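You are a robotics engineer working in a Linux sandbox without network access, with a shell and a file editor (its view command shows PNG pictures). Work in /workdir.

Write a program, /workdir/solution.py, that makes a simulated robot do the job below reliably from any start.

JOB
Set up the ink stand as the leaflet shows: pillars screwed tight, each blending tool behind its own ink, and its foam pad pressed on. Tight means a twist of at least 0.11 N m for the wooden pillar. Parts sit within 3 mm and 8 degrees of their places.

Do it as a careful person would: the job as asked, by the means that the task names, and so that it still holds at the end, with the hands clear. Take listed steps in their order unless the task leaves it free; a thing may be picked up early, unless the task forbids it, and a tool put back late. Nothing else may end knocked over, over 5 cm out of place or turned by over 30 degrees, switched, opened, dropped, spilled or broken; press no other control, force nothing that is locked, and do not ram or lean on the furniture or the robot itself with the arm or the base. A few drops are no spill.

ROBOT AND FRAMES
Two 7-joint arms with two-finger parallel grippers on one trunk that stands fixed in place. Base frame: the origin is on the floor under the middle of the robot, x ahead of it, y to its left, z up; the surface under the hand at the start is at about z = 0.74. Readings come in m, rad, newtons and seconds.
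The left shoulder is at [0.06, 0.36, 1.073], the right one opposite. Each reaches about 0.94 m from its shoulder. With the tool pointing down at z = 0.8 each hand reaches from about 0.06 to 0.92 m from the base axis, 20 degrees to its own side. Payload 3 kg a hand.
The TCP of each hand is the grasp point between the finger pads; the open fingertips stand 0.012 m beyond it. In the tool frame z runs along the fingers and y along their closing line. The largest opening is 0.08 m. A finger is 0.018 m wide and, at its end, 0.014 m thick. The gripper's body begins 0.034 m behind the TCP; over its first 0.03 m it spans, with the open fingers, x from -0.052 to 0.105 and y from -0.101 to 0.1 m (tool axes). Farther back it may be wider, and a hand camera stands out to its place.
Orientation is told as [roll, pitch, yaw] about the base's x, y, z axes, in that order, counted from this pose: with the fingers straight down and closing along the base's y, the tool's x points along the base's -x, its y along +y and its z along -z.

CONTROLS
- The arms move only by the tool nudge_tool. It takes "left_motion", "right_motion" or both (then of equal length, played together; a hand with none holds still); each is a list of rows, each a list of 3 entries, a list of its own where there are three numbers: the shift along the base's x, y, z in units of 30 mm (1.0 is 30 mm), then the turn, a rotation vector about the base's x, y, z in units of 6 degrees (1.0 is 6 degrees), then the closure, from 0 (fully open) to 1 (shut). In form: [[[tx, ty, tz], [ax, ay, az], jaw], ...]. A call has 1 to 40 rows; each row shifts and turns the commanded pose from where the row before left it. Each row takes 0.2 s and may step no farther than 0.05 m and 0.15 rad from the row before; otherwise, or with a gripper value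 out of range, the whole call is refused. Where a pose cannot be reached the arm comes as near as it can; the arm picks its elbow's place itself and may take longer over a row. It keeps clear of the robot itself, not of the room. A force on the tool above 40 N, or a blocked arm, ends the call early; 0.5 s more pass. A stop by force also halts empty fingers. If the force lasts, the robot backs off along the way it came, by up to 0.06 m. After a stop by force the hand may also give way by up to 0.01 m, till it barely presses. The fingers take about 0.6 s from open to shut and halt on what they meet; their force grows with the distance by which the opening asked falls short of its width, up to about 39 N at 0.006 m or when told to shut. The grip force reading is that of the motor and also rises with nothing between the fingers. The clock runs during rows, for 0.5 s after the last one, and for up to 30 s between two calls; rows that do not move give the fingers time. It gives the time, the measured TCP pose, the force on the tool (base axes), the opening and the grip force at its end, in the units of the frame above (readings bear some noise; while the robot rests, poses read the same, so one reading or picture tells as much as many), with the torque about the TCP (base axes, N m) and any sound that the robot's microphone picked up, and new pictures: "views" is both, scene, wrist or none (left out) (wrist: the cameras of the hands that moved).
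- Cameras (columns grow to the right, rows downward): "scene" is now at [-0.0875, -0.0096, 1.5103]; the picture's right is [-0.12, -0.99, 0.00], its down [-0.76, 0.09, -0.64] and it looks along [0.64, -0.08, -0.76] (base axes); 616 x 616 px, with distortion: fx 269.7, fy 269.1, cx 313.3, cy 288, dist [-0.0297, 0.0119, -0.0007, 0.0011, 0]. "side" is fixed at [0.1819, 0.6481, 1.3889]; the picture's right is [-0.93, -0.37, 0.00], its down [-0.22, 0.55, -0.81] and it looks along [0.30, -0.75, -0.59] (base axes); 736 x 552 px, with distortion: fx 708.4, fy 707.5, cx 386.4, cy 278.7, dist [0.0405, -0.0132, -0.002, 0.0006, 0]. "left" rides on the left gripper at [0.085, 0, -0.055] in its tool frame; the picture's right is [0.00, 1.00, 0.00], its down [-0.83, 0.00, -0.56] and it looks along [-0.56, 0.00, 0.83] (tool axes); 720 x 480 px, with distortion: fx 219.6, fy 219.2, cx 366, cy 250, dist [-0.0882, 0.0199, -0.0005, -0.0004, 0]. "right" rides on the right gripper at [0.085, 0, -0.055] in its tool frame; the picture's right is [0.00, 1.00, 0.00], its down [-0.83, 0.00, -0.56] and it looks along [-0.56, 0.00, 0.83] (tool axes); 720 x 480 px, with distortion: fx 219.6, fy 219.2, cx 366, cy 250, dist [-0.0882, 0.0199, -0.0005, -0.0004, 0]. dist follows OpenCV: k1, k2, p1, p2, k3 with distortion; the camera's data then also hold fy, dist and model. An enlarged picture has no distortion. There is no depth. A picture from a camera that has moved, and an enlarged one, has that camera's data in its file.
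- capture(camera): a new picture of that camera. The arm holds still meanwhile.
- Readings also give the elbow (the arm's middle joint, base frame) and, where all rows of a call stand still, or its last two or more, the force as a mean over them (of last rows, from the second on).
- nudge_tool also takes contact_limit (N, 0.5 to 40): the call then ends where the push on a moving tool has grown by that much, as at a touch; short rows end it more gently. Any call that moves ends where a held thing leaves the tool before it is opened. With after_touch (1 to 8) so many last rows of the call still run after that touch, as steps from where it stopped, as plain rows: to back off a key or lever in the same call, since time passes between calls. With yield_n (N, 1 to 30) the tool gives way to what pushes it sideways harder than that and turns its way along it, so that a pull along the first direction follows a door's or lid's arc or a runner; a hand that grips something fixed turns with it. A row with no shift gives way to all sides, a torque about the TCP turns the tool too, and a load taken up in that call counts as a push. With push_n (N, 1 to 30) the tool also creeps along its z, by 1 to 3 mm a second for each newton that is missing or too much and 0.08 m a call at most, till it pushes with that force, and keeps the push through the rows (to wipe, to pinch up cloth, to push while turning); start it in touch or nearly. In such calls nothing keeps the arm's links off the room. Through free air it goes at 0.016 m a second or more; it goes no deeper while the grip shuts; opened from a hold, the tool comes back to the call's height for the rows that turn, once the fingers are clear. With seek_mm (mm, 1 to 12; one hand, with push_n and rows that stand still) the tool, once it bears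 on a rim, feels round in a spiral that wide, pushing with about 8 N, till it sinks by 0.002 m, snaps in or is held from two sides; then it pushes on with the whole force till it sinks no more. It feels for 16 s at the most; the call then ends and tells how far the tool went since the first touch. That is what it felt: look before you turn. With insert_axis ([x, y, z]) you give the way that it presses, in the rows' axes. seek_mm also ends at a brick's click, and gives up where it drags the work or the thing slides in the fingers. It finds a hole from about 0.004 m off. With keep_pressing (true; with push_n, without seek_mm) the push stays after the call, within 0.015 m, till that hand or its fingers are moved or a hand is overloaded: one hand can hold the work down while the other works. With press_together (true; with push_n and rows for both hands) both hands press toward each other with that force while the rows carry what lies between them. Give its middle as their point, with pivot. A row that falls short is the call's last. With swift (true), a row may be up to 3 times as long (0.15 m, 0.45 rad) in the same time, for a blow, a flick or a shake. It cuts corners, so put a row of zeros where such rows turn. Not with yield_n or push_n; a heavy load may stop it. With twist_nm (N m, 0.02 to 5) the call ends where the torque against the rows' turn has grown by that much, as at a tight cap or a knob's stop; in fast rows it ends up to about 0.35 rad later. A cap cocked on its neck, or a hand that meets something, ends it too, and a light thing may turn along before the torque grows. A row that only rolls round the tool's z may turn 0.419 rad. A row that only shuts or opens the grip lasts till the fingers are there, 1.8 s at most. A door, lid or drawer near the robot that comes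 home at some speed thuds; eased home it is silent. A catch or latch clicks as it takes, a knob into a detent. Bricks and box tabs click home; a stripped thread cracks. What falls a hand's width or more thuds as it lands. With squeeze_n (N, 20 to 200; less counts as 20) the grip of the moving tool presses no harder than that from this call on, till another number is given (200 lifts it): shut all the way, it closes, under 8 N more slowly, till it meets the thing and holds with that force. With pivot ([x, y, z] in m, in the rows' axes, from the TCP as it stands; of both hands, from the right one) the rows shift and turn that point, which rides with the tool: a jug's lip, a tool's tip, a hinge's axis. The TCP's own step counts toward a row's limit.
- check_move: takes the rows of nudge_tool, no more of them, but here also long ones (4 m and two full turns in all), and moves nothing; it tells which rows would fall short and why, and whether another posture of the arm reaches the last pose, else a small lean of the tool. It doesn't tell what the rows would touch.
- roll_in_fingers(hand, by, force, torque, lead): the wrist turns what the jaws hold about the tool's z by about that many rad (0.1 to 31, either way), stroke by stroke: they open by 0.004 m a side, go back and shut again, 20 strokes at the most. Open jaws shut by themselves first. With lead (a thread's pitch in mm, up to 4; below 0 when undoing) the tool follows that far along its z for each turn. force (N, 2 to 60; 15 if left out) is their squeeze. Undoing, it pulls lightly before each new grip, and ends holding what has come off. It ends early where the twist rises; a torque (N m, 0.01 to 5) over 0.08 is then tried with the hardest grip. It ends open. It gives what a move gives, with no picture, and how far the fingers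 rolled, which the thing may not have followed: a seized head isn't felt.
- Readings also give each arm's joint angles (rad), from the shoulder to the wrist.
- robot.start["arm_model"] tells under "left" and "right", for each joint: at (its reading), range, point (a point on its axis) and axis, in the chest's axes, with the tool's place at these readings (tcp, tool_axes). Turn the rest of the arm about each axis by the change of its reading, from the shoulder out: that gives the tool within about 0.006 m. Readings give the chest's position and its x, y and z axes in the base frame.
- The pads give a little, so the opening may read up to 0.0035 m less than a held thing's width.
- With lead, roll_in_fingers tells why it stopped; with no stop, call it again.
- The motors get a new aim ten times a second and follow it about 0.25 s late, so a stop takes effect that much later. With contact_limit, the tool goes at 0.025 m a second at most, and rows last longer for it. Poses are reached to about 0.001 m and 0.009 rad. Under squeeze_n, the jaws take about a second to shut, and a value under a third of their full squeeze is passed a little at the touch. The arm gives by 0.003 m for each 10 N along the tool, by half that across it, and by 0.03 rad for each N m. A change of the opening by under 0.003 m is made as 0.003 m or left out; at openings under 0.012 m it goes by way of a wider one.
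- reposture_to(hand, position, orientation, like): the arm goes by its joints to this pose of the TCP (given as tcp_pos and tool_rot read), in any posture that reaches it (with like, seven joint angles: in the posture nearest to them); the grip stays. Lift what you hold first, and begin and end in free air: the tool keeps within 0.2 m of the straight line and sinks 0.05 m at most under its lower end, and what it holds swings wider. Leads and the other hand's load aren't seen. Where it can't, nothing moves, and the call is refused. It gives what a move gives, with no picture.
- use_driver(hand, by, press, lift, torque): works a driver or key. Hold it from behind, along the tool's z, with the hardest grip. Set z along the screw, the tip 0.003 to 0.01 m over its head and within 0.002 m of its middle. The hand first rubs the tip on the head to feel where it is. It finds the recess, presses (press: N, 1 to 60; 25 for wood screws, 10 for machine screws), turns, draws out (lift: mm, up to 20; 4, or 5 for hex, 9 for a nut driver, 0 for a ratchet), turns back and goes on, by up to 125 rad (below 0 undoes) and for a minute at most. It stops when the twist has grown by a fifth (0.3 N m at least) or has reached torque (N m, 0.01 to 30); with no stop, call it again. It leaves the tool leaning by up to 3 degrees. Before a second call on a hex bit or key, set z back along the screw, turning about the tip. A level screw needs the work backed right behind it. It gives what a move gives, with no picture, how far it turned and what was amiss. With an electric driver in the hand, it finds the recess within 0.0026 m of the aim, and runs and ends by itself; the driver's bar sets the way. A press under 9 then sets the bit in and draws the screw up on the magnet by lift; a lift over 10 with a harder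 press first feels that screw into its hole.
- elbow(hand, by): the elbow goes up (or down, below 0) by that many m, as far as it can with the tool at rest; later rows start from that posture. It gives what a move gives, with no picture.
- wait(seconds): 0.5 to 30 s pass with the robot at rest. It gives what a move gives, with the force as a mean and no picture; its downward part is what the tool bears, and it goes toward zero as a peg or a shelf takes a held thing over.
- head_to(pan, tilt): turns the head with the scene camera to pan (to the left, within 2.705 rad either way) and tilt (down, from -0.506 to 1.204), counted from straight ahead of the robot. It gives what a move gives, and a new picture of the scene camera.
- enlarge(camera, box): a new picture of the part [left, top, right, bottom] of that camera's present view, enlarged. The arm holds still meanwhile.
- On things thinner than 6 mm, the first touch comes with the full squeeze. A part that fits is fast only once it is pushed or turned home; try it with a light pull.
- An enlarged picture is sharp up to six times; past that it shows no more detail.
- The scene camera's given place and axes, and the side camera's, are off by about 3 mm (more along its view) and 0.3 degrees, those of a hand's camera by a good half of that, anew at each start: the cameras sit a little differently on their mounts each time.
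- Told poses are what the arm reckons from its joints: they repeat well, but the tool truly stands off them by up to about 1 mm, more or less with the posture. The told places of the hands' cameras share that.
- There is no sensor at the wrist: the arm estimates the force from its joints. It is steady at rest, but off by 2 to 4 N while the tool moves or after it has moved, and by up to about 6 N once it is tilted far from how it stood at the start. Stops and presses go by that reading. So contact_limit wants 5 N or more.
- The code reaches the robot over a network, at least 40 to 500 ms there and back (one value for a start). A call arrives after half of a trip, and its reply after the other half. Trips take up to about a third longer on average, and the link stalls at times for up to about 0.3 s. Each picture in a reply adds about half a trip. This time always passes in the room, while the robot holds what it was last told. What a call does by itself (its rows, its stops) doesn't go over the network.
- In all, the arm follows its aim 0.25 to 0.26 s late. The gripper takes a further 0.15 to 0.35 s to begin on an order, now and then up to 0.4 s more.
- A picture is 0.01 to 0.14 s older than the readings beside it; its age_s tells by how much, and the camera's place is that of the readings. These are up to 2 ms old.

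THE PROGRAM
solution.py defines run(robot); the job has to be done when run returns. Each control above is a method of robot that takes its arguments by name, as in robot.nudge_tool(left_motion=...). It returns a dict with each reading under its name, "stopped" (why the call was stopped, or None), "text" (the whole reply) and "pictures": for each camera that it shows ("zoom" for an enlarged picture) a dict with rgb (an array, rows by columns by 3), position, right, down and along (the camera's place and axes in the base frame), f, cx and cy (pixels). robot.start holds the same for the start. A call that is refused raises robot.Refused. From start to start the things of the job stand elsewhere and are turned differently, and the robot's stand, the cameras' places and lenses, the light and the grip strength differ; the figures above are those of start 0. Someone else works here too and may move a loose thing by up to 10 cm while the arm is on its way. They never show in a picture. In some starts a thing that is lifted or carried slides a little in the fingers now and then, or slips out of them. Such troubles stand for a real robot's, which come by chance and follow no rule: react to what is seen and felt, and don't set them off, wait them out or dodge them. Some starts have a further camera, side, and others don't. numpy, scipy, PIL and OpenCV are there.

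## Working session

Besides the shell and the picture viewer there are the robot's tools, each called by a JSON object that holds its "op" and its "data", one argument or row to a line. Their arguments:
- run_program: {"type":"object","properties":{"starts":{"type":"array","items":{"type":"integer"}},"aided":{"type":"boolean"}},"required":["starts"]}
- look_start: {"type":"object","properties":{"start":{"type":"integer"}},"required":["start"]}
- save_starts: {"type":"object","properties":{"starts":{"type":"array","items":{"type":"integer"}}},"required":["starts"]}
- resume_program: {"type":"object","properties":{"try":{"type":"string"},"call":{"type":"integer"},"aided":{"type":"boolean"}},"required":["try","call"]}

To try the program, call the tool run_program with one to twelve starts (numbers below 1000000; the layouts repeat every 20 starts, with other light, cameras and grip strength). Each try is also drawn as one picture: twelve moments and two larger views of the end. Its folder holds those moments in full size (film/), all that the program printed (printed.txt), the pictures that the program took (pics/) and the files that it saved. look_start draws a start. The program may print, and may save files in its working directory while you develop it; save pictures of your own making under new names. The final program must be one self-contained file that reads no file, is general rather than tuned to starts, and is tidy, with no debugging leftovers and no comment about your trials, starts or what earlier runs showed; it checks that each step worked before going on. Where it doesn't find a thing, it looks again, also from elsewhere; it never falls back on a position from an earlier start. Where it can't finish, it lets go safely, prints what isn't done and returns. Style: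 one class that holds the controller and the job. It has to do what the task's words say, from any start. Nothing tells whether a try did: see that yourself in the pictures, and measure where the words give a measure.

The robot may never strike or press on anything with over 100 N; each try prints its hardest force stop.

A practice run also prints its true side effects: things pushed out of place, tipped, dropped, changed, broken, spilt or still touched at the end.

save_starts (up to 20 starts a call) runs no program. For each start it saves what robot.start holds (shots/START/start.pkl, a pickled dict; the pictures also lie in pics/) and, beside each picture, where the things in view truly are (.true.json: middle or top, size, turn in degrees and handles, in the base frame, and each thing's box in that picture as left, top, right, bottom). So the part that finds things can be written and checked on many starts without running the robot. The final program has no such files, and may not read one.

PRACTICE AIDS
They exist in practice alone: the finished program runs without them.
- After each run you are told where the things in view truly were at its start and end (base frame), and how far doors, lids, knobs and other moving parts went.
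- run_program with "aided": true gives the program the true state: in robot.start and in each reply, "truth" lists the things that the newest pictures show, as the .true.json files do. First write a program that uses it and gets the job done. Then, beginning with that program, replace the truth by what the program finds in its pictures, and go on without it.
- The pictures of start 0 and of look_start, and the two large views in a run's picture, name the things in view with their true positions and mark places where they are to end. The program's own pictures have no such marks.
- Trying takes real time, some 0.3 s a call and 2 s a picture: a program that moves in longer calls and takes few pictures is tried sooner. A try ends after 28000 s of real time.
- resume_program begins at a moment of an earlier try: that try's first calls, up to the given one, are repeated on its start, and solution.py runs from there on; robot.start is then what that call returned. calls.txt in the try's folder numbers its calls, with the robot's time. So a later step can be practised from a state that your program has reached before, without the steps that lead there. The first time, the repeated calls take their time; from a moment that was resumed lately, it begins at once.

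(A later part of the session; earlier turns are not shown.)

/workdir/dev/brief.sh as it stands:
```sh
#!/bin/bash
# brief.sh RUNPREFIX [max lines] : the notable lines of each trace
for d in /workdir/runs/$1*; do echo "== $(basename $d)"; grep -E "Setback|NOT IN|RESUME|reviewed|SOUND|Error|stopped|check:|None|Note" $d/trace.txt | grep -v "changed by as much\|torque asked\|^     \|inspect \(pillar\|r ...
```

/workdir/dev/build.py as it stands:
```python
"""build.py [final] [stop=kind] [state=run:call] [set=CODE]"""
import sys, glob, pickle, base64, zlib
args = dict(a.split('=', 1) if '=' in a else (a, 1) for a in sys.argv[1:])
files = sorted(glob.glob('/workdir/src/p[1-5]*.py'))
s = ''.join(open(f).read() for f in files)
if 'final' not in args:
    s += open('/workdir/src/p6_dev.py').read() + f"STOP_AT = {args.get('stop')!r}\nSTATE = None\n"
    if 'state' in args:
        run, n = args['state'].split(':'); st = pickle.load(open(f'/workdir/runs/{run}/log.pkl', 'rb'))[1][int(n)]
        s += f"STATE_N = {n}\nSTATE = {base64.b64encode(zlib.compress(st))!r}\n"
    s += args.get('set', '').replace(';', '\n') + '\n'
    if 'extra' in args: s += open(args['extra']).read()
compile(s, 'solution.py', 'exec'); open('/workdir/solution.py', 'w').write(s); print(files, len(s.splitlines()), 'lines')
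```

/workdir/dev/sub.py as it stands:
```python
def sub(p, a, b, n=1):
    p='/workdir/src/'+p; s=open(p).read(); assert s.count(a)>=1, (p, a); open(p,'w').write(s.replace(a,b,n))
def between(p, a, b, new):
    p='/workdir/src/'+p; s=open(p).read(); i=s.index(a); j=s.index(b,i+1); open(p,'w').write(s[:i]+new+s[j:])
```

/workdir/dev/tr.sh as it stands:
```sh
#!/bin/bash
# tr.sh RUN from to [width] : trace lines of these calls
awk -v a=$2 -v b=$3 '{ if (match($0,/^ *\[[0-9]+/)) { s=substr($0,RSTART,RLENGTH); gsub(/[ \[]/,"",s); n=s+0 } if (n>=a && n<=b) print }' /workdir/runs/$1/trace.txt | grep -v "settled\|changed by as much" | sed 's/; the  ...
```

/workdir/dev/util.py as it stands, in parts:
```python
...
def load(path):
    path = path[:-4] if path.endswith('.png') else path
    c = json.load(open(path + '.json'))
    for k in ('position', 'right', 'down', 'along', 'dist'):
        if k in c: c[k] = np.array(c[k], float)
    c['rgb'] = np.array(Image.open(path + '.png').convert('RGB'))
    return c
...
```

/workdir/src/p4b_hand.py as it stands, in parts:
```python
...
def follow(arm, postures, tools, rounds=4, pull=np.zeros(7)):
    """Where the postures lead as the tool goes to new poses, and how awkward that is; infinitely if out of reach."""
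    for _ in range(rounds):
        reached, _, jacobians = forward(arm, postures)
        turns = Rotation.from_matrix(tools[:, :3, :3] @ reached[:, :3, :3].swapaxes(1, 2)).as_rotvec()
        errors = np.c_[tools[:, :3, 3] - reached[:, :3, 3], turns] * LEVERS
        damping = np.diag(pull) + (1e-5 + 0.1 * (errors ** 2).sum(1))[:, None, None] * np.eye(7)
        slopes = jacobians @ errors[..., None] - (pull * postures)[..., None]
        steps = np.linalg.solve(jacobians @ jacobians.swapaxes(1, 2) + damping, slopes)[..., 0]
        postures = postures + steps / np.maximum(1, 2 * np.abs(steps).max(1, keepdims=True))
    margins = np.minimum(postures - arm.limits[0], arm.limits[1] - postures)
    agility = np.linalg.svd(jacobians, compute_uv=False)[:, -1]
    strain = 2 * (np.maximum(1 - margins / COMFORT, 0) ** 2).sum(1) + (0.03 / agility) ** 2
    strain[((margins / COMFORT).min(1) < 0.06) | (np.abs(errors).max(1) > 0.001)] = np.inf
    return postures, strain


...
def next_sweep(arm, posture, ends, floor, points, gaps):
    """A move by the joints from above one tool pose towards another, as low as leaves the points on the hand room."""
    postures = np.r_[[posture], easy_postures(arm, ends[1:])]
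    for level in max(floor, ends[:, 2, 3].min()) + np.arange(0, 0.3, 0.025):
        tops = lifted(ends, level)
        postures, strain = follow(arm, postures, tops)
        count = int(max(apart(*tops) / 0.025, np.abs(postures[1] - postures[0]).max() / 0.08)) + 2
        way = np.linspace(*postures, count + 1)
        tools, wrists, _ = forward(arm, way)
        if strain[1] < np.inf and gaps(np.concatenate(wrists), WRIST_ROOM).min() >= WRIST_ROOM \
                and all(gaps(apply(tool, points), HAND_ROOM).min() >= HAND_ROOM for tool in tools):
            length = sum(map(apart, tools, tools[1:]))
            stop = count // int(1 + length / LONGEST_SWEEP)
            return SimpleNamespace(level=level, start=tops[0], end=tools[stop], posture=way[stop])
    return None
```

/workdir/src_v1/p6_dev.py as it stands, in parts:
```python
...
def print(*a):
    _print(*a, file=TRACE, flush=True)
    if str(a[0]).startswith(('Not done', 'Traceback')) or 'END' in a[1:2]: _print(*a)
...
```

```bash
cd /workdir; sed -n 40,80p dev/lib.py; cat dev/show.py; cat src/p4_find.py
```

```text
    log,files=cache[run]; e=log[n]; rgb=np.array(Image.open(files[sorted(log).index(n)-len(log)]).convert('RGB'))
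    return make_view(dict(rgb=rgb,f=e['f'],cx=e['middle'][0],cy=e['middle'][1]),e['pose'],e['gains'],e['screens']), e
"""show.py scale cols run:n,n,... : pictures at those calls with the poses the program had right after"""
import sys; sys.path.insert(0,'/workdir/dev')
from lib import *
ims=[];lab=[]
for a in sys.argv[3:]:
    run,ns=a.split(':'); log=pickle.load(open(f'/workdir/runs/{run}/log.pkl','rb'))[0]
    for n in map(int,ns.split(',')):
        v,e=runview(run,n); ims.append(draw(v,e.get('result',[]))); lab.append(f'{run}:{n}')
mont(ims,int(sys.argv[2]),sc=float(sys.argv[1]),labels=lab)


# ---------------------------------------------------------------- finding things

def paint_samples(kind, paint, pose, views):
    """The colours that the views show where a thing has that paint."""
    lines = [edge_samples(line, UP, 0.003) for line in PAINTS[kind][paint]]
    local = np.concatenate([line[0] for line in lines])
    body, points, colours = placed(SOLIDS[kind], np.eye(4)), apply(pose, local), [np.zeros((0, 3))]
    for view in views:
        towards = unit(apply(inverse(pose), view.pose[:3, 3]) - local)
        facing = distance_to(body, local + 0.001 * towards) - distance_to(body, local) > 0.0003
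        pixels = project(view, points)
        shown = facing & inside(view, pixels) & ~hidden(view.screens, points, view.pose[:3, 3], 0.001)
        shown &= ~hidden(placed(SOLIDS[kind], pose), points, view.pose[:3, 3], -0.0002)
        if shown.any():
            colours.append(sample(smoothed(view, 0.7), pixels[shown]))
    return np.concatenate(colours)


def shade(colours):
    """Hue in degrees, saturation and brightness of a set of colours."""
    typical = np.float32(np.median(colours, 0))
    hue, saturation, brightness = cv2.cvtColor(typical[None, None], cv2.COLOR_RGB2HSV)[0, 0]
    return (hue + 60) % 360 - 60, saturation, brightness


def outside(value, limits):
    return max(limits[0] - value, value - limits[1], 0)


def paint_match(kind, pose, views, skip=None):
    """How well the colours at a pose suit that kind of thing, from 0 to 1, and the hue of its ink."""
    misfit, ink = 0.0, None
    in_shadow = any(apart(view.pose, pose) < 0.19 for view in views)
    for paint in PAINTS[kind]:
        colours = paint_samples(kind, paint, pose, views)
        if len(colours) >= 4 and paint != skip:
            (hue, saturation, brightness), (hues, saturations, (darkest, brightest)) = shade(colours), SHADES[paint]
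            misfit += (outside(hue, hues) / 6) ** 2 + (outside(saturation, saturations) / 0.1) ** 2
            misfit += (outside(brightness, (0 if in_shadow else darkest, brightest)) / 25) ** 2
            ink = hue if paint == "ink" else ink
    return float(np.exp(-0.5 * misfit)), ink


def edge_maps(view, step):
    """For 16 directions, how clearly any edge and a bright-to-dark one show within half a step."""
    spread = max(1, round(0.5 * step * view.f / (view.pose[2, 3] - TABLE_Z)))
    if spread not in view.maps:
        image = smoothed(view, 1.0)
        dx, dy = (cv2.Sobel(image, -1, *order, scale=0.35) for order in ((1, 0), (0, 1)))
        disc = cv2.getStructuringElement(cv2.MORPH_ELLIPSE, (2 * spread + 1,) * 2)
        full = np.hypot(contrast(dx, image, 0), contrast(dy, image, 0)) + 1e-6
        maps = np.zeros((2, 16) + full.shape, np.uint8)
        for k in range(8):
            change = np.float32(np.cos(k * np.pi / 8)) * dx + np.float32(np.sin(k * np.pi / 8)) * dy
            strength = contrast(change, image, 0)
            clear = np.uint8(255 * np.clip((strength - 0.02) / 0.08, 0, 1) * np.minimum(strength / full, 1) ** 8)
            falls = change.sum(-1) < 0
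            for slot, part in (((0, k), clear), ((1, k), clear * falls), ((1, k + 8), clear * ~falls)):
                maps[slot] = cv2.GaussianBlur(cv2.dilate(part, disc), (0, 0), 0.5 * spread)
            maps[0, k + 8] = maps[0, k]
        view.maps[spread] = maps
    return view.maps[spread]


def scan(kind, rotation, spots, view, step):
    """How well the outline of a thing, turned that way, lies on edges at each of the nearby spots."""
    middle = spots.mean(0)
    shape = outline(kind, frame(rotation, middle), view, screened=False)
    some = np.linspace(0, len(shape.points) - 1, min(70, len(shape.points))).astype(int)
    normal = shape.normal[some] * np.where(shape.sign[some] < 0, -1, 1)[:, None]
    direction = np.round(np.arctan2(normal[:, 1], normal[:, 0]) * 8 / np.pi).astype(int) % 16
    local = np.float32(apply(inverse(view.pose), shape.points[some]).T)[:, None] \
        + np.float32(((spots - middle) @ view.pose[:3, :3]).T)[:, :, None]
    pixels = local[:2] * np.float32(view.f) / np.maximum(local[2], 0.01) + np.float32(view.middle + 0.5)[:, None, None]
    column, row = (np.clip(p, 0, size - 1).astype(int) for p, size in zip(pixels, view.image.shape[1::-1]))
    within = (np.abs(column - pixels[0]) < 1) & (np.abs(row - pixels[1]) < 1)
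    return (edge_maps(view, step)[np.abs(shape.sign[some]), direction, row, column] * within).mean(1) / 255


def busy(view, spots, step):
    """Which spots have edges of every direction around them, as any small thing has."""
    if "busy" not in view.maps:
        size = round(0.06 * view.f / (view.pose[2, 3] - TABLE_Z))
        groups = edge_maps(view, step)[0, :8].reshape((4, 2) + view.image.shape[:2]).max(1)
        view.maps["busy"] = np.sort([cv2.blur(group, (size, size)) for group in groups], 0)[1]
    return sample(view.maps["busy"], project(view, spots)) > 4


def tiles(origin, x_range, y_range, step, count=36):
    """A grid of points on a rectangle, cut into square tiles."""
    xs, ys = (np.arange(low, high + step, step) for low, high in (x_range, y_range))
    return [apply(origin, np.stack(np.meshgrid(x, y, [0]), -1).reshape(-1, 3))
            for x in np.array_split(xs, -(-len(xs) // count)) for y in np.array_split(ys, -(-len(ys) // count))]


def likely_poses(kind, stances, grid, views, step):
    """Tries a thing at each spot of the grid in each stance; yields poses with their views, the best first."""
    peaks = []
    for tile in grid:
        middle = tile.mean(0)
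        showing = [view for view in views if inside(view, project(view, tile[::7])).mean() > 0.3]
        for view in sorted(showing, key=lambda v: np.linalg.norm(v.pose[:3, 3] - middle))[:2]:
            spots = tile[busy(view, tile + 0.015 * UP, step)]
            for stance in stances if len(spots) else ():
                scores = scan(kind, stance[:3, :3], spots + stance[:3, 3], view, step)
                while scores.max() > 0.3:
                    spot = spots[scores.argmax()]
                    peaks.append((scores.max(), shift(*spot) @ stance, view))
                    scores[np.linalg.norm(spots - spot, axis=1) < 8 * step] = 0
    chosen = np.zeros((0, 3))
    for _, pose, view in sorted(peaks, key=lambda peak: -peak[0])[:1000]:
        crowd = (np.linalg.norm(chosen - pose[:3, 3], axis=1) < 8 * step).sum()
        if crowd < 3 and paint_match(kind, pose, [view], "brass")[0] > 0.2:
            chosen = np.r_[chosen, pose[None, :3, 3]]
            yield pose, view


def find_flat(kind, rotations, grid, step, view, axes=np.eye(3)):
    """The pose of a flat shape whose middle lies somewhere on the grid, and how well it fits."""
    guesses = likely_poses(kind, list(map(frame, rotations)), grid, [view], step)
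    fits = [fit(kind, pose, [view], [2 * step, 2 * step, 0.4 * step, 0.002, 0.002, 0.1], 1.2 * step, axes)
            for pose, _ in itertools.islice(guesses, 9)]
    return max(fits, key=lambda result: result[1], default=(None, 0.0))


def name_inks(hues, inks=tuple(INKS)):
    """Gives each of up to five hues an ink of its own; None where no ink is left that suits it."""
    def misfit(hue, ink):
        return 5.0 if hue is None else outside(hue, INKS[ink]) + 0.01 * abs(hue - np.mean(INKS[ink]))

    best = min(itertools.permutations(inks, len(hues)),
               key=lambda names: sum(min(m, 15) for m in map(misfit, hues, names)))
    return [ink if misfit(hue, ink) < 10 else None for hue, ink in zip(hues, best)]


def read_order(leaflet, view):
    """The inks from left to right in the leaflet's drawing from above, or None."""
    rotations = [leaflet[:3, :3] @ spin(z=angle) for angle in (-0.06, 0, 0.06)]
    grid = tiles(leaflet, (-0.14, 0.14), (-0.19, 0.19), 0.002, 50)
    drawing, quality = find_flat("drawing", rotations, grid, 0.002, view, leaflet[:3, :3])
    if quality < 0.5:
        return None

    def colours(x, y):
        spots = [(x + dx, y + dy, 0) for dx in (-0.004, 0, 0.004) for dy in (-0.004, 0, 0.004)]
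        return sample(view.image, project(view, apply(drawing, DRAWING_SCALE * np.array(spots))))

    grey = np.median(np.concatenate([colours(POCKET_X, y) for y in (-STUD_Y, STUD_Y)]), 0)
    pads, cubes = (name_inks([shade(colours(x, y) / grey)[0] for y in PLACES_Y]) for x in (STUD_X, POCKET_X))
    return pads if pads == cubes and None not in pads else None


def surface_under(solids, points):
    """The height of the topmost of the level solids at each point."""
    level = np.full(len(points), -np.inf)
    for solid in solids:
        pose = inverse(solid[1])
        if tilt_of(pose) < 0.1:
            over = distance_to([solid], np.c_[points[:, :2], np.full(len(points), pose[2, 3])]) < 0
            level[over] = np.maximum(level[over], pose[2, 3] + solid[2][2])
    return level


def foot_depth(kind, rotation):
    return -(corners_of(SOLIDS[kind]) @ rotation[2]).min()


def unsunk(kind, pose, ground):
    """The pose, raised by as much as it seems to have sunk into the ground."""
    points = apply(pose, skin(SOLIDS[kind][:1]))
    depths = surface_under(ground, points) - points[:, 2]
    return shift(z=max(0, depths.max()) if depths.max() < (0.003 if kind == "cube" else 0.009) else 0) @ pose


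def brassiness(pose, views):
    colours = paint_samples("pillar", "brass", pose, views)
    return np.mean((colours[:, 1] - colours[:, 2]) / (colours[:, 0] + 40)) if len(colours) >= 4 else 0.22


def judged(kind, guess, views, freedom, reach=0.004, axes=np.eye(3)):
    """A fitted thing with the hue of its ink and its merit: how well edges and colours agree."""
    pose, quality = fit(kind, guess, views, freedom, reach, axes)
    match, hue = paint_match(kind, pose, views)
    return SimpleNamespace(kind=kind, pose=pose, quality=quality, merit=quality * match, hue=hue,
                           seat=None, checked=False)


def best_of(first, others, margin=0.05):
    """The first sighting, unless one of the others is clearly better."""
    for other in others:
        first = other if other.merit > first.merit + margin else first
    return first


def flat_pad(near, ground, views):
    """The best sighting of a pad that lies flat on the ground near a point."""
    level = surface_under(ground, near[None])[0] + PAD_HEIGHT / 2
    guesses = [shift(near[0] + x, near[1] + y, level) for x, y in itertools.product((-0.003, 0, 0.003), repeat=2)]
    return max((judged("pad", guess, views, [0.004, 0.004, 0.0003] + [0.002] * 3, 0.003) for guess in guesses),
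               key=lambda thing: thing.merit)


def sighting(kind, guess, views):
    """Fits a loose thing in all six motions; where it fits poorly, also from other leans."""
    views = [view for view in views if inside(view, project(view, guess[:3, 3]), 5)]
    freedom = [0.006] * 3 + [{"rail": 0.02, "pad": 0.05, "tool": 0.05}.get(kind, 0.2)] * 3
    best = judged(kind, guess, views, freedom)
    if kind == "pillar" and tilt_of(best.pose) > 0.8:
        reverse = best.pose @ frame(spin(x=np.pi))
        if brassiness(reverse, views) > brassiness(best.pose, views):
            guess, best = reverse, judged(kind, reverse, views, freedom)
    if kind == "rail":
        slid = [best.pose @ shift(y=y) for y in PLACES_Y if y]
        best = best_of(best, (judged(kind, pose, views, freedom) for pose in slid))
    elif best.merit < 0.78 and best.quality > 0.3:
        leans = [np.array([0, 0, 0, 0.3 * np.cos(a), 0.3 * np.sin(a), 0]) for a in np.arange(5) * 0.4 * np.pi]
        best = best_of(best, (judged(kind, stepped(guess, lean), views, freedom) for lean in leans))
    return best


def triangulated(kind, pose, view, views):
    """The pose, slid along the view's line of sight to where the other views show the thing too."""
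    ray = view.pose[:3, 3] - pose[:3, 3]
    rises = np.linspace(-0.024, 0.024, 25)
    spots = pose[:3, 3] + rises[:, None] * ray / ray[2]
    scores = sum(scan(kind, pose[:3, :3], spots, other, 0.003) for other in views)
    return frame(pose[:3, :3], spots[np.argmax(scores - 6 * np.abs(rises))])


def sightings(kind, rests, region, ground, views, known, wanted):
    """Things of one kind that the views seem to show on the ground, beside the known ones."""
    step = 0.006 if kind == "rail" else 0.003
    turn = 2 * np.pi / {"rail": 72, "pillar": 35, "tool": 36}.get(kind, 24)
    grid = [np.c_[tile[:, :2], surface_under(ground, tile)] for tile in tiles(*region, step)]
    stances = []
    for tilt, period in rests:
        height = HEAD_HEIGHT / 2 if kind == "tool" and tilt == 0 else foot_depth(kind, spin(y=tilt))
        stances += [frame(spin(z=yaw) @ spin(y=tilt), height * UP) for yaw in np.arange(0, max(period, turn), turn)]
    seen, taken = [], [solid for thing in known for solid in placed(SOLIDS[thing.kind], thing.pose)]
    guesses = ((pose, view) for pose, view in likely_poses(kind, stances, grid, views, step)
               if distance_to(taken, pose[None, :3, 3])[0] > 0.002)
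    for pose, view in itertools.islice(guesses, 40):
        pose, quality = fit(kind, pose, [view], [0.004, 0.004, 0.003, 0.03, 0.03, 0.15], 1.3 * step)
        thing = sighting(kind, triangulated(kind, pose, view, views), views) if quality > 0.3 else None
        if thing and distance_to(taken + ground, thing.pose[None, :3, 3])[0] > 0:
            seen.append(thing)
            if thing.merit > 0.84 and overlap(thing, taken, views) < 0.3:
                taken += placed(SOLIDS[kind], thing.pose)
                wanted -= 1
                if not wanted:
                    break
    return seen


def overlap(thing, solids, views):
    """The least share of a thing's outline that lies before or behind the solids in any view."""
    shares = []
    for view in views:
        shape, eye = outline(thing.kind, thing.pose, view), view.pose[:3, 3]
        if len(shape.points) > 0.4 * shape.whole:
            shares.append(hidden(solids, 2 * shape.points - eye, eye, 0.0015).mean())
    return min(shares, default=1.0)


def distinct(seen, views):
    """The best sightings, less those that only borrow the edges of a better one."""
    chosen, solids = [], []
    for thing in sorted(seen, key=lambda thing: 0.15 * (thing.kind == "pad") - thing.merit):
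        if thing.merit > 0.55 and overlap(thing, solids, views) < 0.3:
            chosen.append(thing)
            solids += placed(SOLIDS[thing.kind][:1], thing.pose)
    return chosen
```

```bash
cd /workdir; export OMP_NUM_THREADS=1; PYTHONPATH=dev python - <<'E'
from sub import *
sub('p4b_hand.py',"length = sum(map(apart, tools, tools[1:]))","length = np.linalg.norm(np.diff(tools[:, :3, 2:], axis=0) * [0.5, 1], axis=(1, 2)).sum()")
sub('p4b_hand.py',"min(1) < 0.06)","min(1) < 0.12)")
E
python dev/mock.py 0 4 8 12 13; python dev/show.py 0.55 3 016_start15:131,133,135 2>&1 | tail -2; sed -n 126,143p runs/016_start15/calls.txt | tr '\n' ';'
```

```text
4 ok 34s 380 calls 61 sweeps 537s: s s 
8 ok 35s 400 calls 66 sweeps 553s: s s s 
12 ok 36s 388 calls 64 sweeps 546s: s s 
13 ok 37s 393 calls 67 sweeps 552s: s s 
                            ~~~^^^
KeyError: 131
126 351.9 s nudge_tool;127 356.4 s nudge_tool;128 358.6 s nudge_tool;129 363.1 s nudge_tool;130 363.2 s enlarge;131 365.4 s nudge_tool;132 365.5 s enlarge;133 367.7 s nudge_tool;134 367.8 s enlarge;135 370.0 s nudge_tool;136 374.6 s reposture_to;137 378.4 s nudge_tool;138 378.5 s enlarge;139 380.7 s nudge_tool;140 380.8 s enlarge;141 383.0 s nudge_tool;142 383.0 s enlarge;143 413.8 s nudge_tool;
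```

```bash
cd /workdir; export OMP_NUM_THREADS=1; python dev/show.py 0.5 2 016_start15:132,134 2>&1 | tail -2; grep -n "pillar" runs/016_start15/trace.txt | tail -18 | grep "^[0-9]*:     "
```

```text
101:     pillar 0.63 None [533.6, 382.7, 773.9] tilt 88.9 yaw -178.4 
122:     pillar 0.72 None [509.7, 382.4, 774.3] tilt 86.1 yaw 53.2 
143:     pillar 0.77 None [542.7, 382.6, 774.3] tilt 84.1 yaw 138.5 
164:     pillar 0.63 None [522.5, 382.9, 773.2] tilt 82.3 yaw 144.5 
```

View /workdir/pics/m.png

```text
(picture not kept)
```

```bash
cd /workdir; python dev/build.py
```

```text
['/workdir/src/p1_head.py', '/workdir/src/p2_geom.py', '/workdir/src/p3_vision.py', '/workdir/src/p4_find.py', '/workdir/src/p4b_hand.py', '/workdir/src/p5_job.py'] 1691 lines
```

{"op": "run_program", "data": {
  "starts": [15,19,24,28],
  "aided": true
}}

```text
start 15: the program ran to its end; ended at 1247 s after 718 calls; force stops 0; side effects: none; picture: runs/019_start15/film.png
truly, at the start (base frame, m): five hole rail middle [0.555, 0.02, 0.764], turned -90.0 degrees; brown ink cube middle [0.462, -0.348, 0.76], turned 34.0 degrees; brown blending tool middle [0.49, 0.275, 0.793], turned -90.0 degrees; brown foam pad middle [0.405, 0.29, 0.755], turned -90.0 degrees; blue ink cube middle [0.3, -0.328, 0.76], turned -169.0 degrees; blue blending tool middle [0.55, 0.25, 0.793], turned -90.0 degrees; blue foam pad middle [0.344, 0.313, 0.755], turned -9.0 degrees; green ink cube middle [0.498, -0.182, 0.76], turned -22.0 degrees; green blending tool middle [0.55, 0.3, 0.793], turned -90.0 degrees; green foam pad middle [0.405, 0.35, 0.755], turned -90.0 degrees; red ink cube middle [0.315, -0.102, 0.76], turned -131.0 degrees; red blending tool middle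 [0.49, 0.325, 0.793], turned -90.0 degrees; red foam pad middle [0.335, 0.26, 0.755], turned -90.0 degrees; yellow ink cube middle [0.41, -0.33, 0.76], turned 94.0 degrees; yellow blending tool middle [0.55, 0.35, 0.793], turned -90.0 degrees; yellow foam pad middle [0.424, 0.211, 0.755], turned 127.0 degrees
truly, at the end (base frame, m): five hole rail middle [0.455, 0.02, 0.838], turned -90.0 degrees; brown ink cube middle [0.394, 0.107, 0.771], turned -90.0 degrees; brown blending tool middle [0.455, 0.109, 0.824], turned -90.0 degrees; brown foam pad middle [0.455, 0.108, 0.863], turned -90.0 degrees; blue ink cube middle [0.394, 0.064, 0.771], turned 90.0 degrees; blue blending tool middle [0.455, 0.065, 0.824], turned -90.0 degrees; blue foam pad middle [0.455, 0.066, 0.863], turned -9.0 degrees; green ink cube middle [0.393, 0.019, 0.771], turned -90.0 degrees; green blending tool middle [0.455, 0.02, 0.824], turned -91.0 degrees; green foam pad middle [0.456, 0.02, 0.863], turned -90.0 degrees; red ink cube middle [0.394, -0.025, 0.771], turned -90.0 degrees; red blending tool middle [0.455, -0.024, 0.824], turned -91.0 degrees; red foam pad middle [0.455, -0.024, 0.863], turned -106.0 degrees; yellow ink cube middle [0.393, -0.068, 0.771], turned -90.0 degrees; yellow blending tool middle [0.455, -0.067, 0.824], turned -90.0 degrees; yellow foam pad middle [0.455, -0.066, 0.863], turned 97.0 degrees
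[714 1247s cpu191] END []
[715 1247s cpu191] END true errors {'rail': [0.0], 'cube': [1.4, 1.0, 1.0, 1.4, 0.0], 'tool': [1.1, 1.1, 0.5, 0.5, 1.1], 'pad': [0.5, 2.1, 1.1, 0.5, 2.1]}

start 19: the program ran to its end; ended at 1480 s after 850 calls; force stops 0; side effects: none; picture: runs/019_start19/film.png
truly, at the start (base frame, m): five hole rail middle [0.555, -0.03, 0.764], turned -90.0 degrees; brown ink cube middle [0.469, -0.41, 0.756], turned 90.0 degrees; brown blending tool middle [0.49, 0.225, 0.793], turned -90.0 degrees; brown foam pad middle [0.417, 0.258, 0.755], turned 44.0 degrees; blue ink cube middle [0.305, -0.408, 0.758], turned 144.0 degrees; blue blending tool middle [0.55, 0.2, 0.793], turned -90.0 degrees; blue foam pad middle [0.335, 0.27, 0.755], turned -90.0 degrees; green ink cube middle [0.446, -0.337, 0.76], turned 88.0 degrees; green blending tool middle [0.55, 0.25, 0.793], turned -90.0 degrees; green foam pad middle [0.419, 0.318, 0.755], turned 83.0 degrees; red ink cube middle [0.318, -0.169, 0.76], turned 58.0 degrees; red blending tool middle [0.49, 0.275, 0.793], turned -90.0 degrees; red foam pad middle [0.335, 0.21, 0.755], turned -90.0 degrees; yellow ink cube middle [0.469, -0.282, 0.76], turned -98.0 degrees; yellow blending tool middle [0.55, 0.3, 0.793], turned -90.0 degrees; yellow foam pad middle [0.415, 0.17, 0.755], turned 26.0 degrees
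truly, at the end (base frame, m): five hole rail middle [0.454, -0.031, 0.838], turned -90.0 degrees; brown ink cube middle [0.393, 0.058, 0.771], turned -180.0 degrees; brown blending tool middle [0.454, 0.057, 0.824], turned -90.0 degrees; brown foam pad middle [0.454, 0.057, 0.863], turned 59.0 degrees; blue ink cube middle [0.392, 0.014, 0.771], turned 0.0 degrees; blue blending tool middle [0.455, 0.013, 0.824], turned -91.0 degrees; blue foam pad middle [0.455, 0.012, 0.863], turned -88.0 degrees; green ink cube middle [0.392, -0.031, 0.771], turned -1.0 degrees; green blending tool middle [0.455, -0.031, 0.824], turned -91.0 degrees; green foam pad middle [0.455, -0.031, 0.863], turned 38.0 degrees; red ink cube middle [0.392, -0.074, 0.771], turned 91.0 degrees; red blending tool middle [0.454, -0.075, 0.824], turned -91.0 degrees; red foam pad middle [0.454, -0.074, 0.863], turned -91.0 degrees; yellow ink cube middle [0.392, -0.118, 0.771], turned -90.0 degrees; yellow blending tool middle [0.455, -0.119, 0.824], turned -89.0 degrees; yellow foam pad middle [0.455, -0.12, 0.863], turned 86.0 degrees
[849 1480s cpu311] END []
[850 1480s cpu311] END true errors {'rail': [1.4], 'cube': [0.0, 1.0, 1.4, 1.0, 1.0], 'tool': [1.5, 1.1, 1.1, 1.5, 1.1], 'pad': [1.5, 2.1, 1.1, 1.1, 2.1]}

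start 24: the program ran to its end; ended at 1396 s after 724 calls; force stops 0; side effects: none; picture: runs/019_start24/film.png
truly, at the start (base frame, m): five hole rail middle [0.555, 0.02, 0.764], turned -90.0 degrees; brown ink cube middle [0.283, 0.023, 0.755], turned 93.0 degrees; brown blending tool middle [0.49, 0.275, 0.793], turned -90.0 degrees; brown foam pad middle [0.389, 0.28, 0.755], turned 163.0 degrees; blue ink cube middle [0.361, -0.223, 0.76], turned -88.0 degrees; blue blending tool middle [0.55, 0.25, 0.793], turned -90.0 degrees; blue foam pad middle [0.335, 0.32, 0.755], turned -90.0 degrees; green ink cube middle [0.486, -0.343, 0.76], turned 112.0 degrees; green blending tool middle [0.55, 0.3, 0.793], turned -90.0 degrees; green foam pad middle [0.405, 0.35, 0.755], turned -90.0 degrees; red ink cube middle [0.579, -0.265, 0.76], turned 79.0 degrees; red blending tool middle [0.49, 0.325, 0.793], turned -90.0 degrees; red foam pad middle [0.335, 0.26, 0.755], turned -90.0 degrees; yellow ink cube middle [0.496, -0.241, 0.76], turned 177.0 degrees; yellow blending tool middle [0.55, 0.35, 0.793], turned -90.0 degrees; yellow foam pad middle [0.405, 0.23, 0.755], turned -90.0 degrees
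truly, at the end (base frame, m): five hole rail middle [0.455, 0.019, 0.838], turned -90.0 degrees; brown ink cube middle [0.394, 0.108, 0.771], turned -90.0 degrees; brown blending tool middle [0.456, 0.107, 0.824], turned -90.0 degrees; brown foam pad middle [0.456, 0.107, 0.863], turned 133.0 degrees; blue ink cube middle [0.393, 0.064, 0.771], turned 0.0 degrees; blue blending tool middle [0.455, 0.063, 0.824], turned -90.0 degrees; blue foam pad middle [0.455, 0.063, 0.863], turned -120.0 degrees; green ink cube middle [0.393, 0.02, 0.771], turned 0.0 degrees; green blending tool middle [0.455, 0.018, 0.824], turned -89.0 degrees; green foam pad middle [0.456, 0.019, 0.863], turned -90.0 degrees; red ink cube middle [0.394, -0.025, 0.771], turned 90.0 degrees; red blending tool middle [0.456, -0.026, 0.824], turned -90.0 degrees; red foam pad middle [0.457, -0.025, 0.863], turned -119.0 degrees; yellow ink cube middle [0.393, -0.069, 0.771], turned 90.0 degrees; yellow blending tool middle [0.456, -0.07, 0.824], turned -91.0 degrees; yellow foam pad middle [0.456, -0.069, 0.863], turned -150.0 degrees
[723 1396s cpu233] END []
[724 1396s cpu233] END true errors {'rail': [1.0], 'cube': [1.0, 0.0, 0.0, 1.4, 1.0], 'tool': [1.5, 1.1, 2.1, 2.3, 2.3], 'pad': [1.5, 1.1, 1.5, 2.3, 1.5]}

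start 28: the program ran to its end; ended at 1741 s after 821 calls; force stops 0; side effects: none; picture: runs/019_start28/film.png
truly, at the start (base frame, m): five hole rail middle [0.555, -0.03, 0.764], turned -90.0 degrees; brown ink cube middle [0.489, -0.332, 0.76], turned -178.0 degrees; brown blending tool middle [0.49, 0.225, 0.793], turned -90.0 degrees; brown foam pad middle [0.405, 0.24, 0.755], turned -90.0 degrees; blue ink cube middle [0.313, -0.149, 0.76], turned -15.0 degrees; blue blending tool middle [0.55, 0.2, 0.793], turned -90.0 degrees; blue foam pad middle [0.349, 0.265, 0.755], turned -45.0 degrees; green ink cube middle [0.344, -0.372, 0.76], turned -90.0 degrees; green blending tool middle [0.55, 0.25, 0.793], turned -90.0 degrees; green foam pad middle [0.405, 0.3, 0.755], turned -90.0 degrees; red ink cube middle [0.566, -0.347, 0.76], turned 166.0 degrees; red blending tool middle [0.49, 0.275, 0.793], turned -90.0 degrees; red foam pad middle [0.335, 0.21, 0.755], turned -90.0 degrees; yellow ink cube middle [0.294, -0.413, 0.755], turned -116.0 degrees; yellow blending tool middle [0.55, 0.3, 0.793], turned -90.0 degrees; yellow foam pad middle [0.405, 0.18, 0.755], turned -90.0 degrees
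truly, at the end (base frame, m): five hole rail middle [0.455, -0.03, 0.838], turned -90.0 degrees; brown ink cube middle [0.489, -0.332, 0.76], turned -178.0 degrees; brown blending tool middle [0.49, 0.225, 0.793], turned -90.0 degrees; brown foam pad middle [0.405, 0.24, 0.755], turned -90.0 degrees; blue ink cube middle [0.313, -0.149, 0.76], turned -15.0 degrees; blue blending tool middle [0.55, 0.2, 0.793], turned -90.0 degrees; blue foam pad middle [0.349, 0.265, 0.755], turned -45.0 degrees; green ink cube middle [0.393, -0.031, 0.771], turned -90.0 degrees; green blending tool middle [0.55, 0.25, 0.793], turned -90.0 degrees; green foam pad middle [0.405, 0.3, 0.755], turned -90.0 degrees; red ink cube middle [0.554, -0.288, 0.76], turned 169.0 degrees; red blending tool middle [0.49, 0.275, 0.793], turned -90.0 degrees; red foam pad middle [0.335, 0.21, 0.755], turned -90.0 degrees; yellow ink cube middle [0.343, -0.35, 0.76], turned 1.0 degrees; yellow blending tool middle [0.55, 0.3, 0.793], turned -90.0 degrees; yellow foam pad middle [0.405, 0.18, 0.755], turned -90.0 degrees
Not done: 4 of 5 cubes are not in place.
Not done: 5 of 5 tools are not in place.
Not done: 5 of 5 pads are not in place.
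[820 1740s cpu428] END ['cube', 'tool', 'pad']
[821 1740s cpu428] END true errors {'rail': [0.0], 'cube': [401.8, 181.9, 1.0, 268.0, 237.6], 'tool': [173.3, 211.1, 297.2, 352.1, 429.7], 'pad': [217.2, 292.9, 350.7, 326.5, 320.7]}
```

```bash
cd /workdir; dev/brief.sh 019 16; dev/tr.sh 019_start28 200 340 200 | grep -v "^     \(tool\|pad\)" | head -50
```

```text
== 019_start15
Setback: the cube cannot be set down as it is held
Setback: the cube does not sit well in the fingers
Setback: the cube cannot be set down as it is held
[709 1238s] reviewed [(0.88, 0.3), (0.89, 1.2), (0.92, 0.9), (0.88, 1.3), (0.92, 1.0), (0.91, 0.6), (0.92, 1.2), (0.92, 1.5), (0.94, 1.8), (0.92, 1.3)
== 019_start19
Setback: the pillar is not where it was
  [184] nudge_tool stopped: stopped in row 2 (right hand): it sank and bears again, or is held from two sides [0.4559, -0.1585, 0.8283] [0.464, 0.199,
Setback: the cube does not sit well in the fingers
Setback: the cube does not sit well in the fingers
  [337] nudge_tool stopped: stopped in row 2 (right hand): it sank and bears again, or is held from two sides [0.3879, -0.0307, 0.7867] [0.763, 0.37, 
Setback: the cube does not sit well in the fingers
Setback: the cube does not sit well in the fingers
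Setback: the cube does not sit well in the fingers
[844 1470s] reviewed [(0.93, 1.5), (0.95, 1.3), (0.93, 1.4), (0.92, 0.6), (0.92, 0.4), (0.94, 0.9), (0.96, 0.9), (0.94, 1.2), (0.94, 0.9), (0.95, 2.0)
== 019_start24
  [117] nudge_tool stopped: stopped in row 2 (right hand): it sank and bears again, or is held from two sides [0.4546, 0.1477, 0.8298] [0.885, 0.616, 
Setback: the cube does not sit well in the fingers
Setback: the cube cannot be set down as it is held
Setback: the cube does not sit well in the fingers
[718 1386s] reviewed [(0.91, 1.0), (0.93, 1.5), (0.89, 1.3), (0.89, 1.4), (0.92, 1.3), (0.93, 0.8), (0.94, 0.7), (0.94, 0.2), (0.93, 0.8), (0.95, 1.7)
== 019_start28
Setback: something is in the way of the pillar
  [241] reposture_to stopped: stopped (right hand): the held thing left the tool
Setback: stopped (right hand): the held thing left the tool
Setback: no rail can be found and gripped
[326 799s] plan cube 4 None
Setback: the cube does not sit well in the fingers
Setback: the cube is not where it was
[429 990s] RESUME cube 2
Setback: the cube does not sit well in the fingers
Setback: the cube cannot be set down as it is held
Setback: the cube does not sit well in the fingers
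Setback: the cube does not sit well in the fingers
Setback: the cube does not sit well in the fingers
Setback: the cube does not sit well in the fingers
Setback: the cube does not sit well in the fingers
[200 455s] held pillar [0.95 0.96] open 0.0229 change [-0.5 0.3 0.7] [0.2 -0.4 0.7] 
[202 458s] release at [504.6 -269.2 783.6] tilt 0.3 yaw 105.3 [-0.2 -2.2 -0.7] [-0.326 0.785 0.173 1.92 0.744 1.566 0.394]
[204 462s] ADVANCE pillar
[204 462s] plan pillar 1 right cost 2.6 final True open 0.036 pick [504.6 -269.2 808.1] rpy [0.0 0.0 -15.0] place [454.8 -157.5 825.5] rpy [0.0 -0.0 -15.0]
[210 470s] inspect pillar 0.95 None [504.2 -269.7 783.4] tilt 0.6 yaw 105.3 
[210 470s] plan pillar 1 right cost 2.3 final True open 0.036 pick [504.2 -269.7 807.9] rpy [0.0 0.0 -15.0] place [454.8 -157.5 825.5] rpy [0.0 -0.0 -15.0]
[218 482s] held pillar [0.87 0.92] open 0.024 change [-2.1 0.3 2.0] [0.1 1.3 -0.0] 
[218 482s] seat shift [0.6 -0.3 -0.0 0.0 0.0 -0.2] q 0.99
[225 492s] release at [456.7 -157.7 803.8] tilt 0.3 yaw 105.0 [0.9 -0.1 -0.7] [0.476 0.19 -0.003 2.604 -0.051 0.319 0.792]
  [228] rolled {'fingers rolled': 16.755 'strokes': 6} [0.4557 -0.1584 0.8281] [0.1 -0.06 0.02]
  [229] roll_in_fingers stopped: the twist at the wrist rose to the torque asked for
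  [229] rolled {'fingers rolled': 8.133 'strokes': 5} [0.4556 -0.1578 0.8273] [0.18 -0.04 0.08]
[231 605s] inspect pillar 0.99 None [456.2 -156.7 800.0] tilt 0.6 yaw 105.0 
[231 605s] IN PLACE pillar [0.7 1.1 -1.0] 0.6
[231 605s] ADVANCE rail
[231 605s] plan rail 0 right cost 3.1 final True open 0.052 pick [554.9 -29.3 774.7] rpy [0.0 0.0 89.9] place [454.8 -29.6 843.1] rpy [-0.0 -0.0 90.0]
[235 611s] inspect rail 0.97 None [554.9 -29.3 764.8] tilt 1.7 yaw -0.1 | five err [-0.1 0.7 0.8] t0
[235 611s] plan rail 0 right cost 3.0 final True open 0.052 pick [554.9 -29.3 774.7] rpy [0.0 0.0 89.9] place [454.8 -29.6 843.1] rpy [-0.0 -0.0 90.0]
  [241] reposture_to stopped: stopped (right hand): the held thing left the tool
Setback: stopped (right hand): the held thing left the tool
[272 666s] survey [94.6 278.7 44.0]
     cube 0.9 48 [293.0 -413.5 754.6] tilt 22.0 yaw 64.6 | yellow err [-0.0 0.5 -0.4] t24
     cube 0.89 132 [343.8 -371.8 758.9] tilt 1.2 yaw -0.3 | green err [-0.2 0.2 -1.1] t0
     cube 0.87 2 [554.3 -288.1 759.6] tilt 0.5 yaw 78.2 | red err [0.3 -0.1 -0.4] t0
     cube 0.86 221 [312.7 -148.6 759.5] tilt 1.5 yaw 75.4 | blue err [-0.3 0.4 -0.5] t0
     cube 0.85 21 [489.1 -331.3 759.8] tilt 1.1 yaw 1.8 | brown err [0.1 0.7 -0.2] t0
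[272 666s] ADVANCE rail
Setback: no rail can be found and gripped
[300 734s] survey [95.0 278.7 43.9]
     rail 0.7 None [454.4 13.3 843.0] tilt 3.5 yaw -0.2 | five err [1.4 43.3 -3.0] t3
     cube 0.91 48 [293.3 -413.5 755.5] tilt 21.7 yaw 65.2 | yellow err [0.3 0.5 0.5] t24
     cube 0.87 219 [313.3 -149.6 760.4] tilt 0.3 yaw 75.2 | blue err [0.3 -0.6 0.4] t0
     cube 0.87 129 [344.4 -372.0 760.7] tilt 0.9 yaw -0.7 | green err [0.4 -0.0 0.7] t0
     cube 0.87 0 [553.9 -288.3 760.9] tilt 0.6 yaw 78.0 | red err [-0.1 -0.3 0.9] t0
     cube 0.86 21 [488.4 -332.3 761.3] tilt 2.2 yaw 1.7 | brown err [-0.6 -0.3 1.3] t0
[300 734s] ADVANCE rail
[300 734s] plan rail 0 right cost 2.7 final True open 0.052 pick [454.4 13.3 848.0] rpy [0.0 0.0 89.7] place [454.8 -29.6 843.1] rpy [-0.0 -0.0 90.0]
[304 770s] inspect rail 0.93 None [452.9 -30.3 845.7] tilt 3.9 yaw -0.8 | five err [-0.1 -0.3 -0.3] t3
[304 770s] plan rail 0 right cost 2.3 final True open 0.052 pick [452.9 -30.3 856.5] rpy [0.0 0.0 89.1] place [454.8 -29.6 843.1] rpy [-0.0 -0.0 90.0]
[308 774s] inspect rail 0.89 None [452.8 -30.4 845.6] tilt 3.9 yaw -0.8 | five err [-0.2 -0.4 -0.4] t3
[308 774s] plan rail 0 right cost 2.3 final True open 0.052 pick [452.8 -30.4 856.5] rpy [0.0 0.0 89.2] place [454.8 -29.6 843.1] rpy [-0.0 -0.0 90.0]
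[315 784s] held rail [0.59 0.89] open 0.0394 change [-0.2 0.2 -0.2] [0.1 2.8 0.1] | five err [-0.5 -0.3 -0.2] t3
[315 784s] seat shift [0.2 -0.6 -0.0 -0.0 -0.0 -0.4] q 0.97
[323 795s] release at [454.8 -29.8 838.6] tilt 0.1 yaw -0.1 [1.4 1.5 0.9] [0.644 0.279 0.045 2.372 0.061 0.457 -0.937]
[326 799s] inspect rail 0.91 None [455.0 -29.8 838.6] tilt 0.2 yaw -0.1 | five err [-0.0 0.2 0.6] t0
[326 799s] IN PLACE rail [0.0 0.4 0.5] 0.2
[326 799s] ADVANCE cube
[326 799s] plan cube 4 None
[326 799s] plan cube 2 right cost 3.6 final True open 0.044 pick [349.1 -372.1 776.5] rpy [0.0 -11.0 179.3] place [397.5 -29.5 787.4] rpy [-0.0 -11.0 -180.0]
[330 807s] inspect cube 0.87 126 [343.7 -372.3 760.1] tilt 0.3 yaw -0.1 | green err [-0.3 -0.3 0.1] t0
```

```bash
cd /workdir; dev/tr.sh 019_start28 60 200 200 | grep -v "^     \(tool\|pad\|cube\|rail\)" | grep -B7 -A6 "Setback"; echo; dev/tr.sh 019_start19 60 180 200 | grep -v "^     \(tool\|pad\|cube\|rail\)" | grep -B7 -A3 "Setback"; echo; dev/tr.sh 019_start28 330 400 200 | grep -v "^     "
```

```text
[121 309s] inspect pillar 0.97 None [455.2 99.1 800.2] tilt 0.5 yaw 150.0 
[121 309s] IN PLACE pillar [0.2 0.1 -0.8] 0.5
[121 309s] ADVANCE pillar
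[121 309s] plan pillar 1 right cost 3.8 final False open 0.036 pick [525.2 -476.9 757.2] rpy [0.0 -15.0 -21.6] place [526.6 -285.6 802.8] rpy [0.0 76.0 75.0]
[127 317s] inspect pillar 0.92 None [544.5 -483.7 752.4] tilt 89.3 yaw 71.0 
[127 317s] plan pillar 1 right cost 3.2 final False open 0.036 pick [526.8 -476.7 757.7] rpy [-0.0 -13.3 -21.6] place [526.6 -285.6 802.8] rpy [0.0 76.0 75.0]
[137 333s] held pillar [0.92 0.95] open 0.0229 change [-0.3 0.4 0.3] [0.1 -0.5 0.2] 
Setback: something is in the way of the pillar
[147 347s] held pillar [0.93 0.94] open 0.0229 change [-0.1 0.0 0.1] [-0.0 -0.1 -0.0] 
[149 350s] release at [544.4 -484.5 752.2] tilt 89.2 yaw 71.4 [-0.6 -0.2 -0.4] [-0.136 0.496 -0.084 2.527 0.049 -0.094 0.119]
[183 399s] survey [95.2 278.8 44.0]
     pillar 0.92 None [543.1 -484.4 751.5] tilt 91.0 yaw 64.9 
[183 399s] ADVANCE pillar
[183 399s] plan pillar 1 right cost 4.3 final False open 0.036 pick [525.3 -477.3 757.2] rpy [-0.0 -15.0 -21.7] place [507.6 -273.6 802.8] rpy [0.0 76.0 -60.0]

  [100] roll_in_fingers stopped: the twist at the wrist rose to the torque asked for
  [100] rolled {'fingers rolled': 7.243 'strokes': 5} [0.4551 0.0984 0.8265] [0.0 0.0 -0.04]
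[102 248s] inspect pillar 0.98 None [455.2 99.1 800.5] tilt 0.2 yaw 15.0 
[102 248s] IN PLACE pillar [0.1 0.5 -0.9] 0.2
[102 248s] ADVANCE pillar
[102 248s] plan pillar 1 right cost 4.0 final False open 0.036 pick [525.7 -392.1 766.4] rpy [0.0 -15.7 13.2] place [527.8 -273.7 802.0] rpy [-0.0 76.0 -45.0]
[108 256s] inspect pillar 0.37 None [544.4 -387.7 762.1] tilt 91.7 yaw 13.2 
Setback: the pillar is not where it was
[140 296s] survey [95.5 280.8 44.0]
     pillar 0.9 None [562.6 -305.6 762.5] tilt 91.4 yaw 7.9 
[140 296s] ADVANCE pillar

[330 807s] inspect cube 0.87 126 [343.7 -372.3 760.1] tilt 0.3 yaw -0.1 | green err [-0.3 -0.3 0.1] t0
[330 807s] plan cube 2 right cost 3.3 final True open 0.044 pick [348.4 -372.3 776.3] rpy [0.0 -11.0 179.9] place [397.5 -29.5 787.4] rpy [-0.0 -11.0 -180.0]
[338 822s] held cube [0.15 0.33] open 0.0315 change [0.0 0.0 0.0] [0.0 -0.0 0.0] | yellow err [50.7 41.7 5.1] t24
Setback: the cube does not sit well in the fingers
[343 830s] held cube [0.88 0.88] open 0.0315 change [0.3 0.5 -0.2] [0.1 0.0 0.0] | green err [0.5 0.0 0.4] t0
[345 833s] release at [342.9 -372.1 760.4] tilt 0.1 yaw 0.3 [0.8 -0.1 0.6] [0.007 0.154 -0.04 2.915 0.003 0.265 -3.185]
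[377 881s] survey [95.2 278.5 44.0]
[377 881s] ADVANCE cube
[377 881s] plan cube 2 right cost 4.4 final True open 0.044 pick [347.8 -371.6 776.3] rpy [0.0 -11.0 -179.5] place [397.5 -29.5 787.4] rpy [-0.0 -11.0 -180.0]
[384 923s] inspect cube 0.88 126 [342.7 -372.0 760.0] tilt 0.2 yaw 0.3 | green err [-0.3 0.0 0.0] t0
[384 923s] plan cube 2 right cost 3.3 final True open 0.044 pick [347.4 -371.9 776.3] rpy [0.0 -11.0 -179.7] place [397.5 -29.5 787.4] rpy [-0.0 -11.0 -180.0]
[393 938s] held cube [0.19 0.36] open 0.0315 change [1.2 -0.0 6.3] [-0.0 1.0 -0.1] | green err [-0.6 -0.3 -6.2] t0
[393 938s] seat shift [0.0 0.0 0.0 -0.0 0.0 -0.0] q 0.0
[396 943s] release at [392.6 -29.5 771.6] tilt 0.1 yaw 0.2 [0.2 -1.3 -1.2] [0.637 0.387 0.108 2.363 0.185 0.555 -2.574]
[399 946s] inspect cube 0.0 126 [392.8 -29.5 771.1] tilt 0.0 yaw -0.0 | green err [-0.2 1.5 0.1] t0
Setback: the cube is not where it was
```

```bash
cd /workdir; grep -h "^ *\[\(13[89]\|14[01]\)\]" runs/019_start28/trace.txt | cut -c1-260; sed -n 136,143p runs/019_start28/calls.txt | tr '\n' ';'; export OMP_NUM_THREADS=1; python dev/show.py 0.4 3 019_start28:137,338; python - <<'E'
import pickle,numpy as np,collections
log=pickle.load(open('/workdir/runs/019_start28/log.pkl','rb'))[0]
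print({n:t['centre'] for n,t in log[137]['truth'].items() if 'cube' in n}); print([(t['kind'],t['pose'][:3,3].round(3).tolist()) for t in log[137]['things'] if t['kind'] in('cube','pillar')])
for r in ('019_start15','016_start11'):
    t0=0; T=collections.Counter(); N=collections.Counter()
    for l in open(f'/workdir/runs/{r}/calls.txt'):
        a=l.split()
        if len(a)==4 and a[0].isdigit(): T[a[3]]+=float(a[1])-t0; N[a[3]]+=1; t0=float(a[1])
    print(r,{k:(N[k],round(T[k])) for k in T})
E
```

```text
  [139] nudge_tool stopped: stopped in row 2 (right hand): the force on the tool changed by as much as was asked
  [140] nudge_tool stopped: stopped in row 1 (right hand): the force on the tool changed by as much as was asked
136 333.0 s nudge_tool;137 333.3 s enlarge;138 334.7 s nudge_tool;139 336.1 s nudge_tool;140 337.3 s nudge_tool;141 338.5 s nudge_tool;142 340.0 s nudge_tool;143 341.9 s reposture_to;{'brown ink cube': [0.489, -0.332, 0.76], 'blue ink cube': [0.313, -0.149, 0.76], 'green ink cube': [0.344, -0.372, 0.76], 'red ink cube': [0.554, -0.288, 0.76], 'yellow ink cube': [0.293, -0.413, 0.755]}
[('pillar', [0.455, 0.099, 0.8]), ('pillar', [0.544, -0.484, 0.752]), ('cube', [0.566, -0.347, 0.76]), ('cube', [0.489, -0.332, 0.76]), ('cube', [0.344, -0.372, 0.76]), ('cube', [0.313, -0.149, 0.76]), ('cube', [0.292, -0.413, 0.752])]
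019_start15 {'nudge_tool': (488, 769), 'reposture_to': (112, 258), 'head_to': (1, 1), 'enlarge': (109, 9), 'roll_in_fingers': (4, 210), 'capture': (1, 0)}
016_start11 {'nudge_tool': (343, 723), 'head_to': (1, 1), 'enlarge': (80, 24), 'check_move': (76, 44), 'roll_in_fingers': (4, 216), 'capture': (6, 2)}
```

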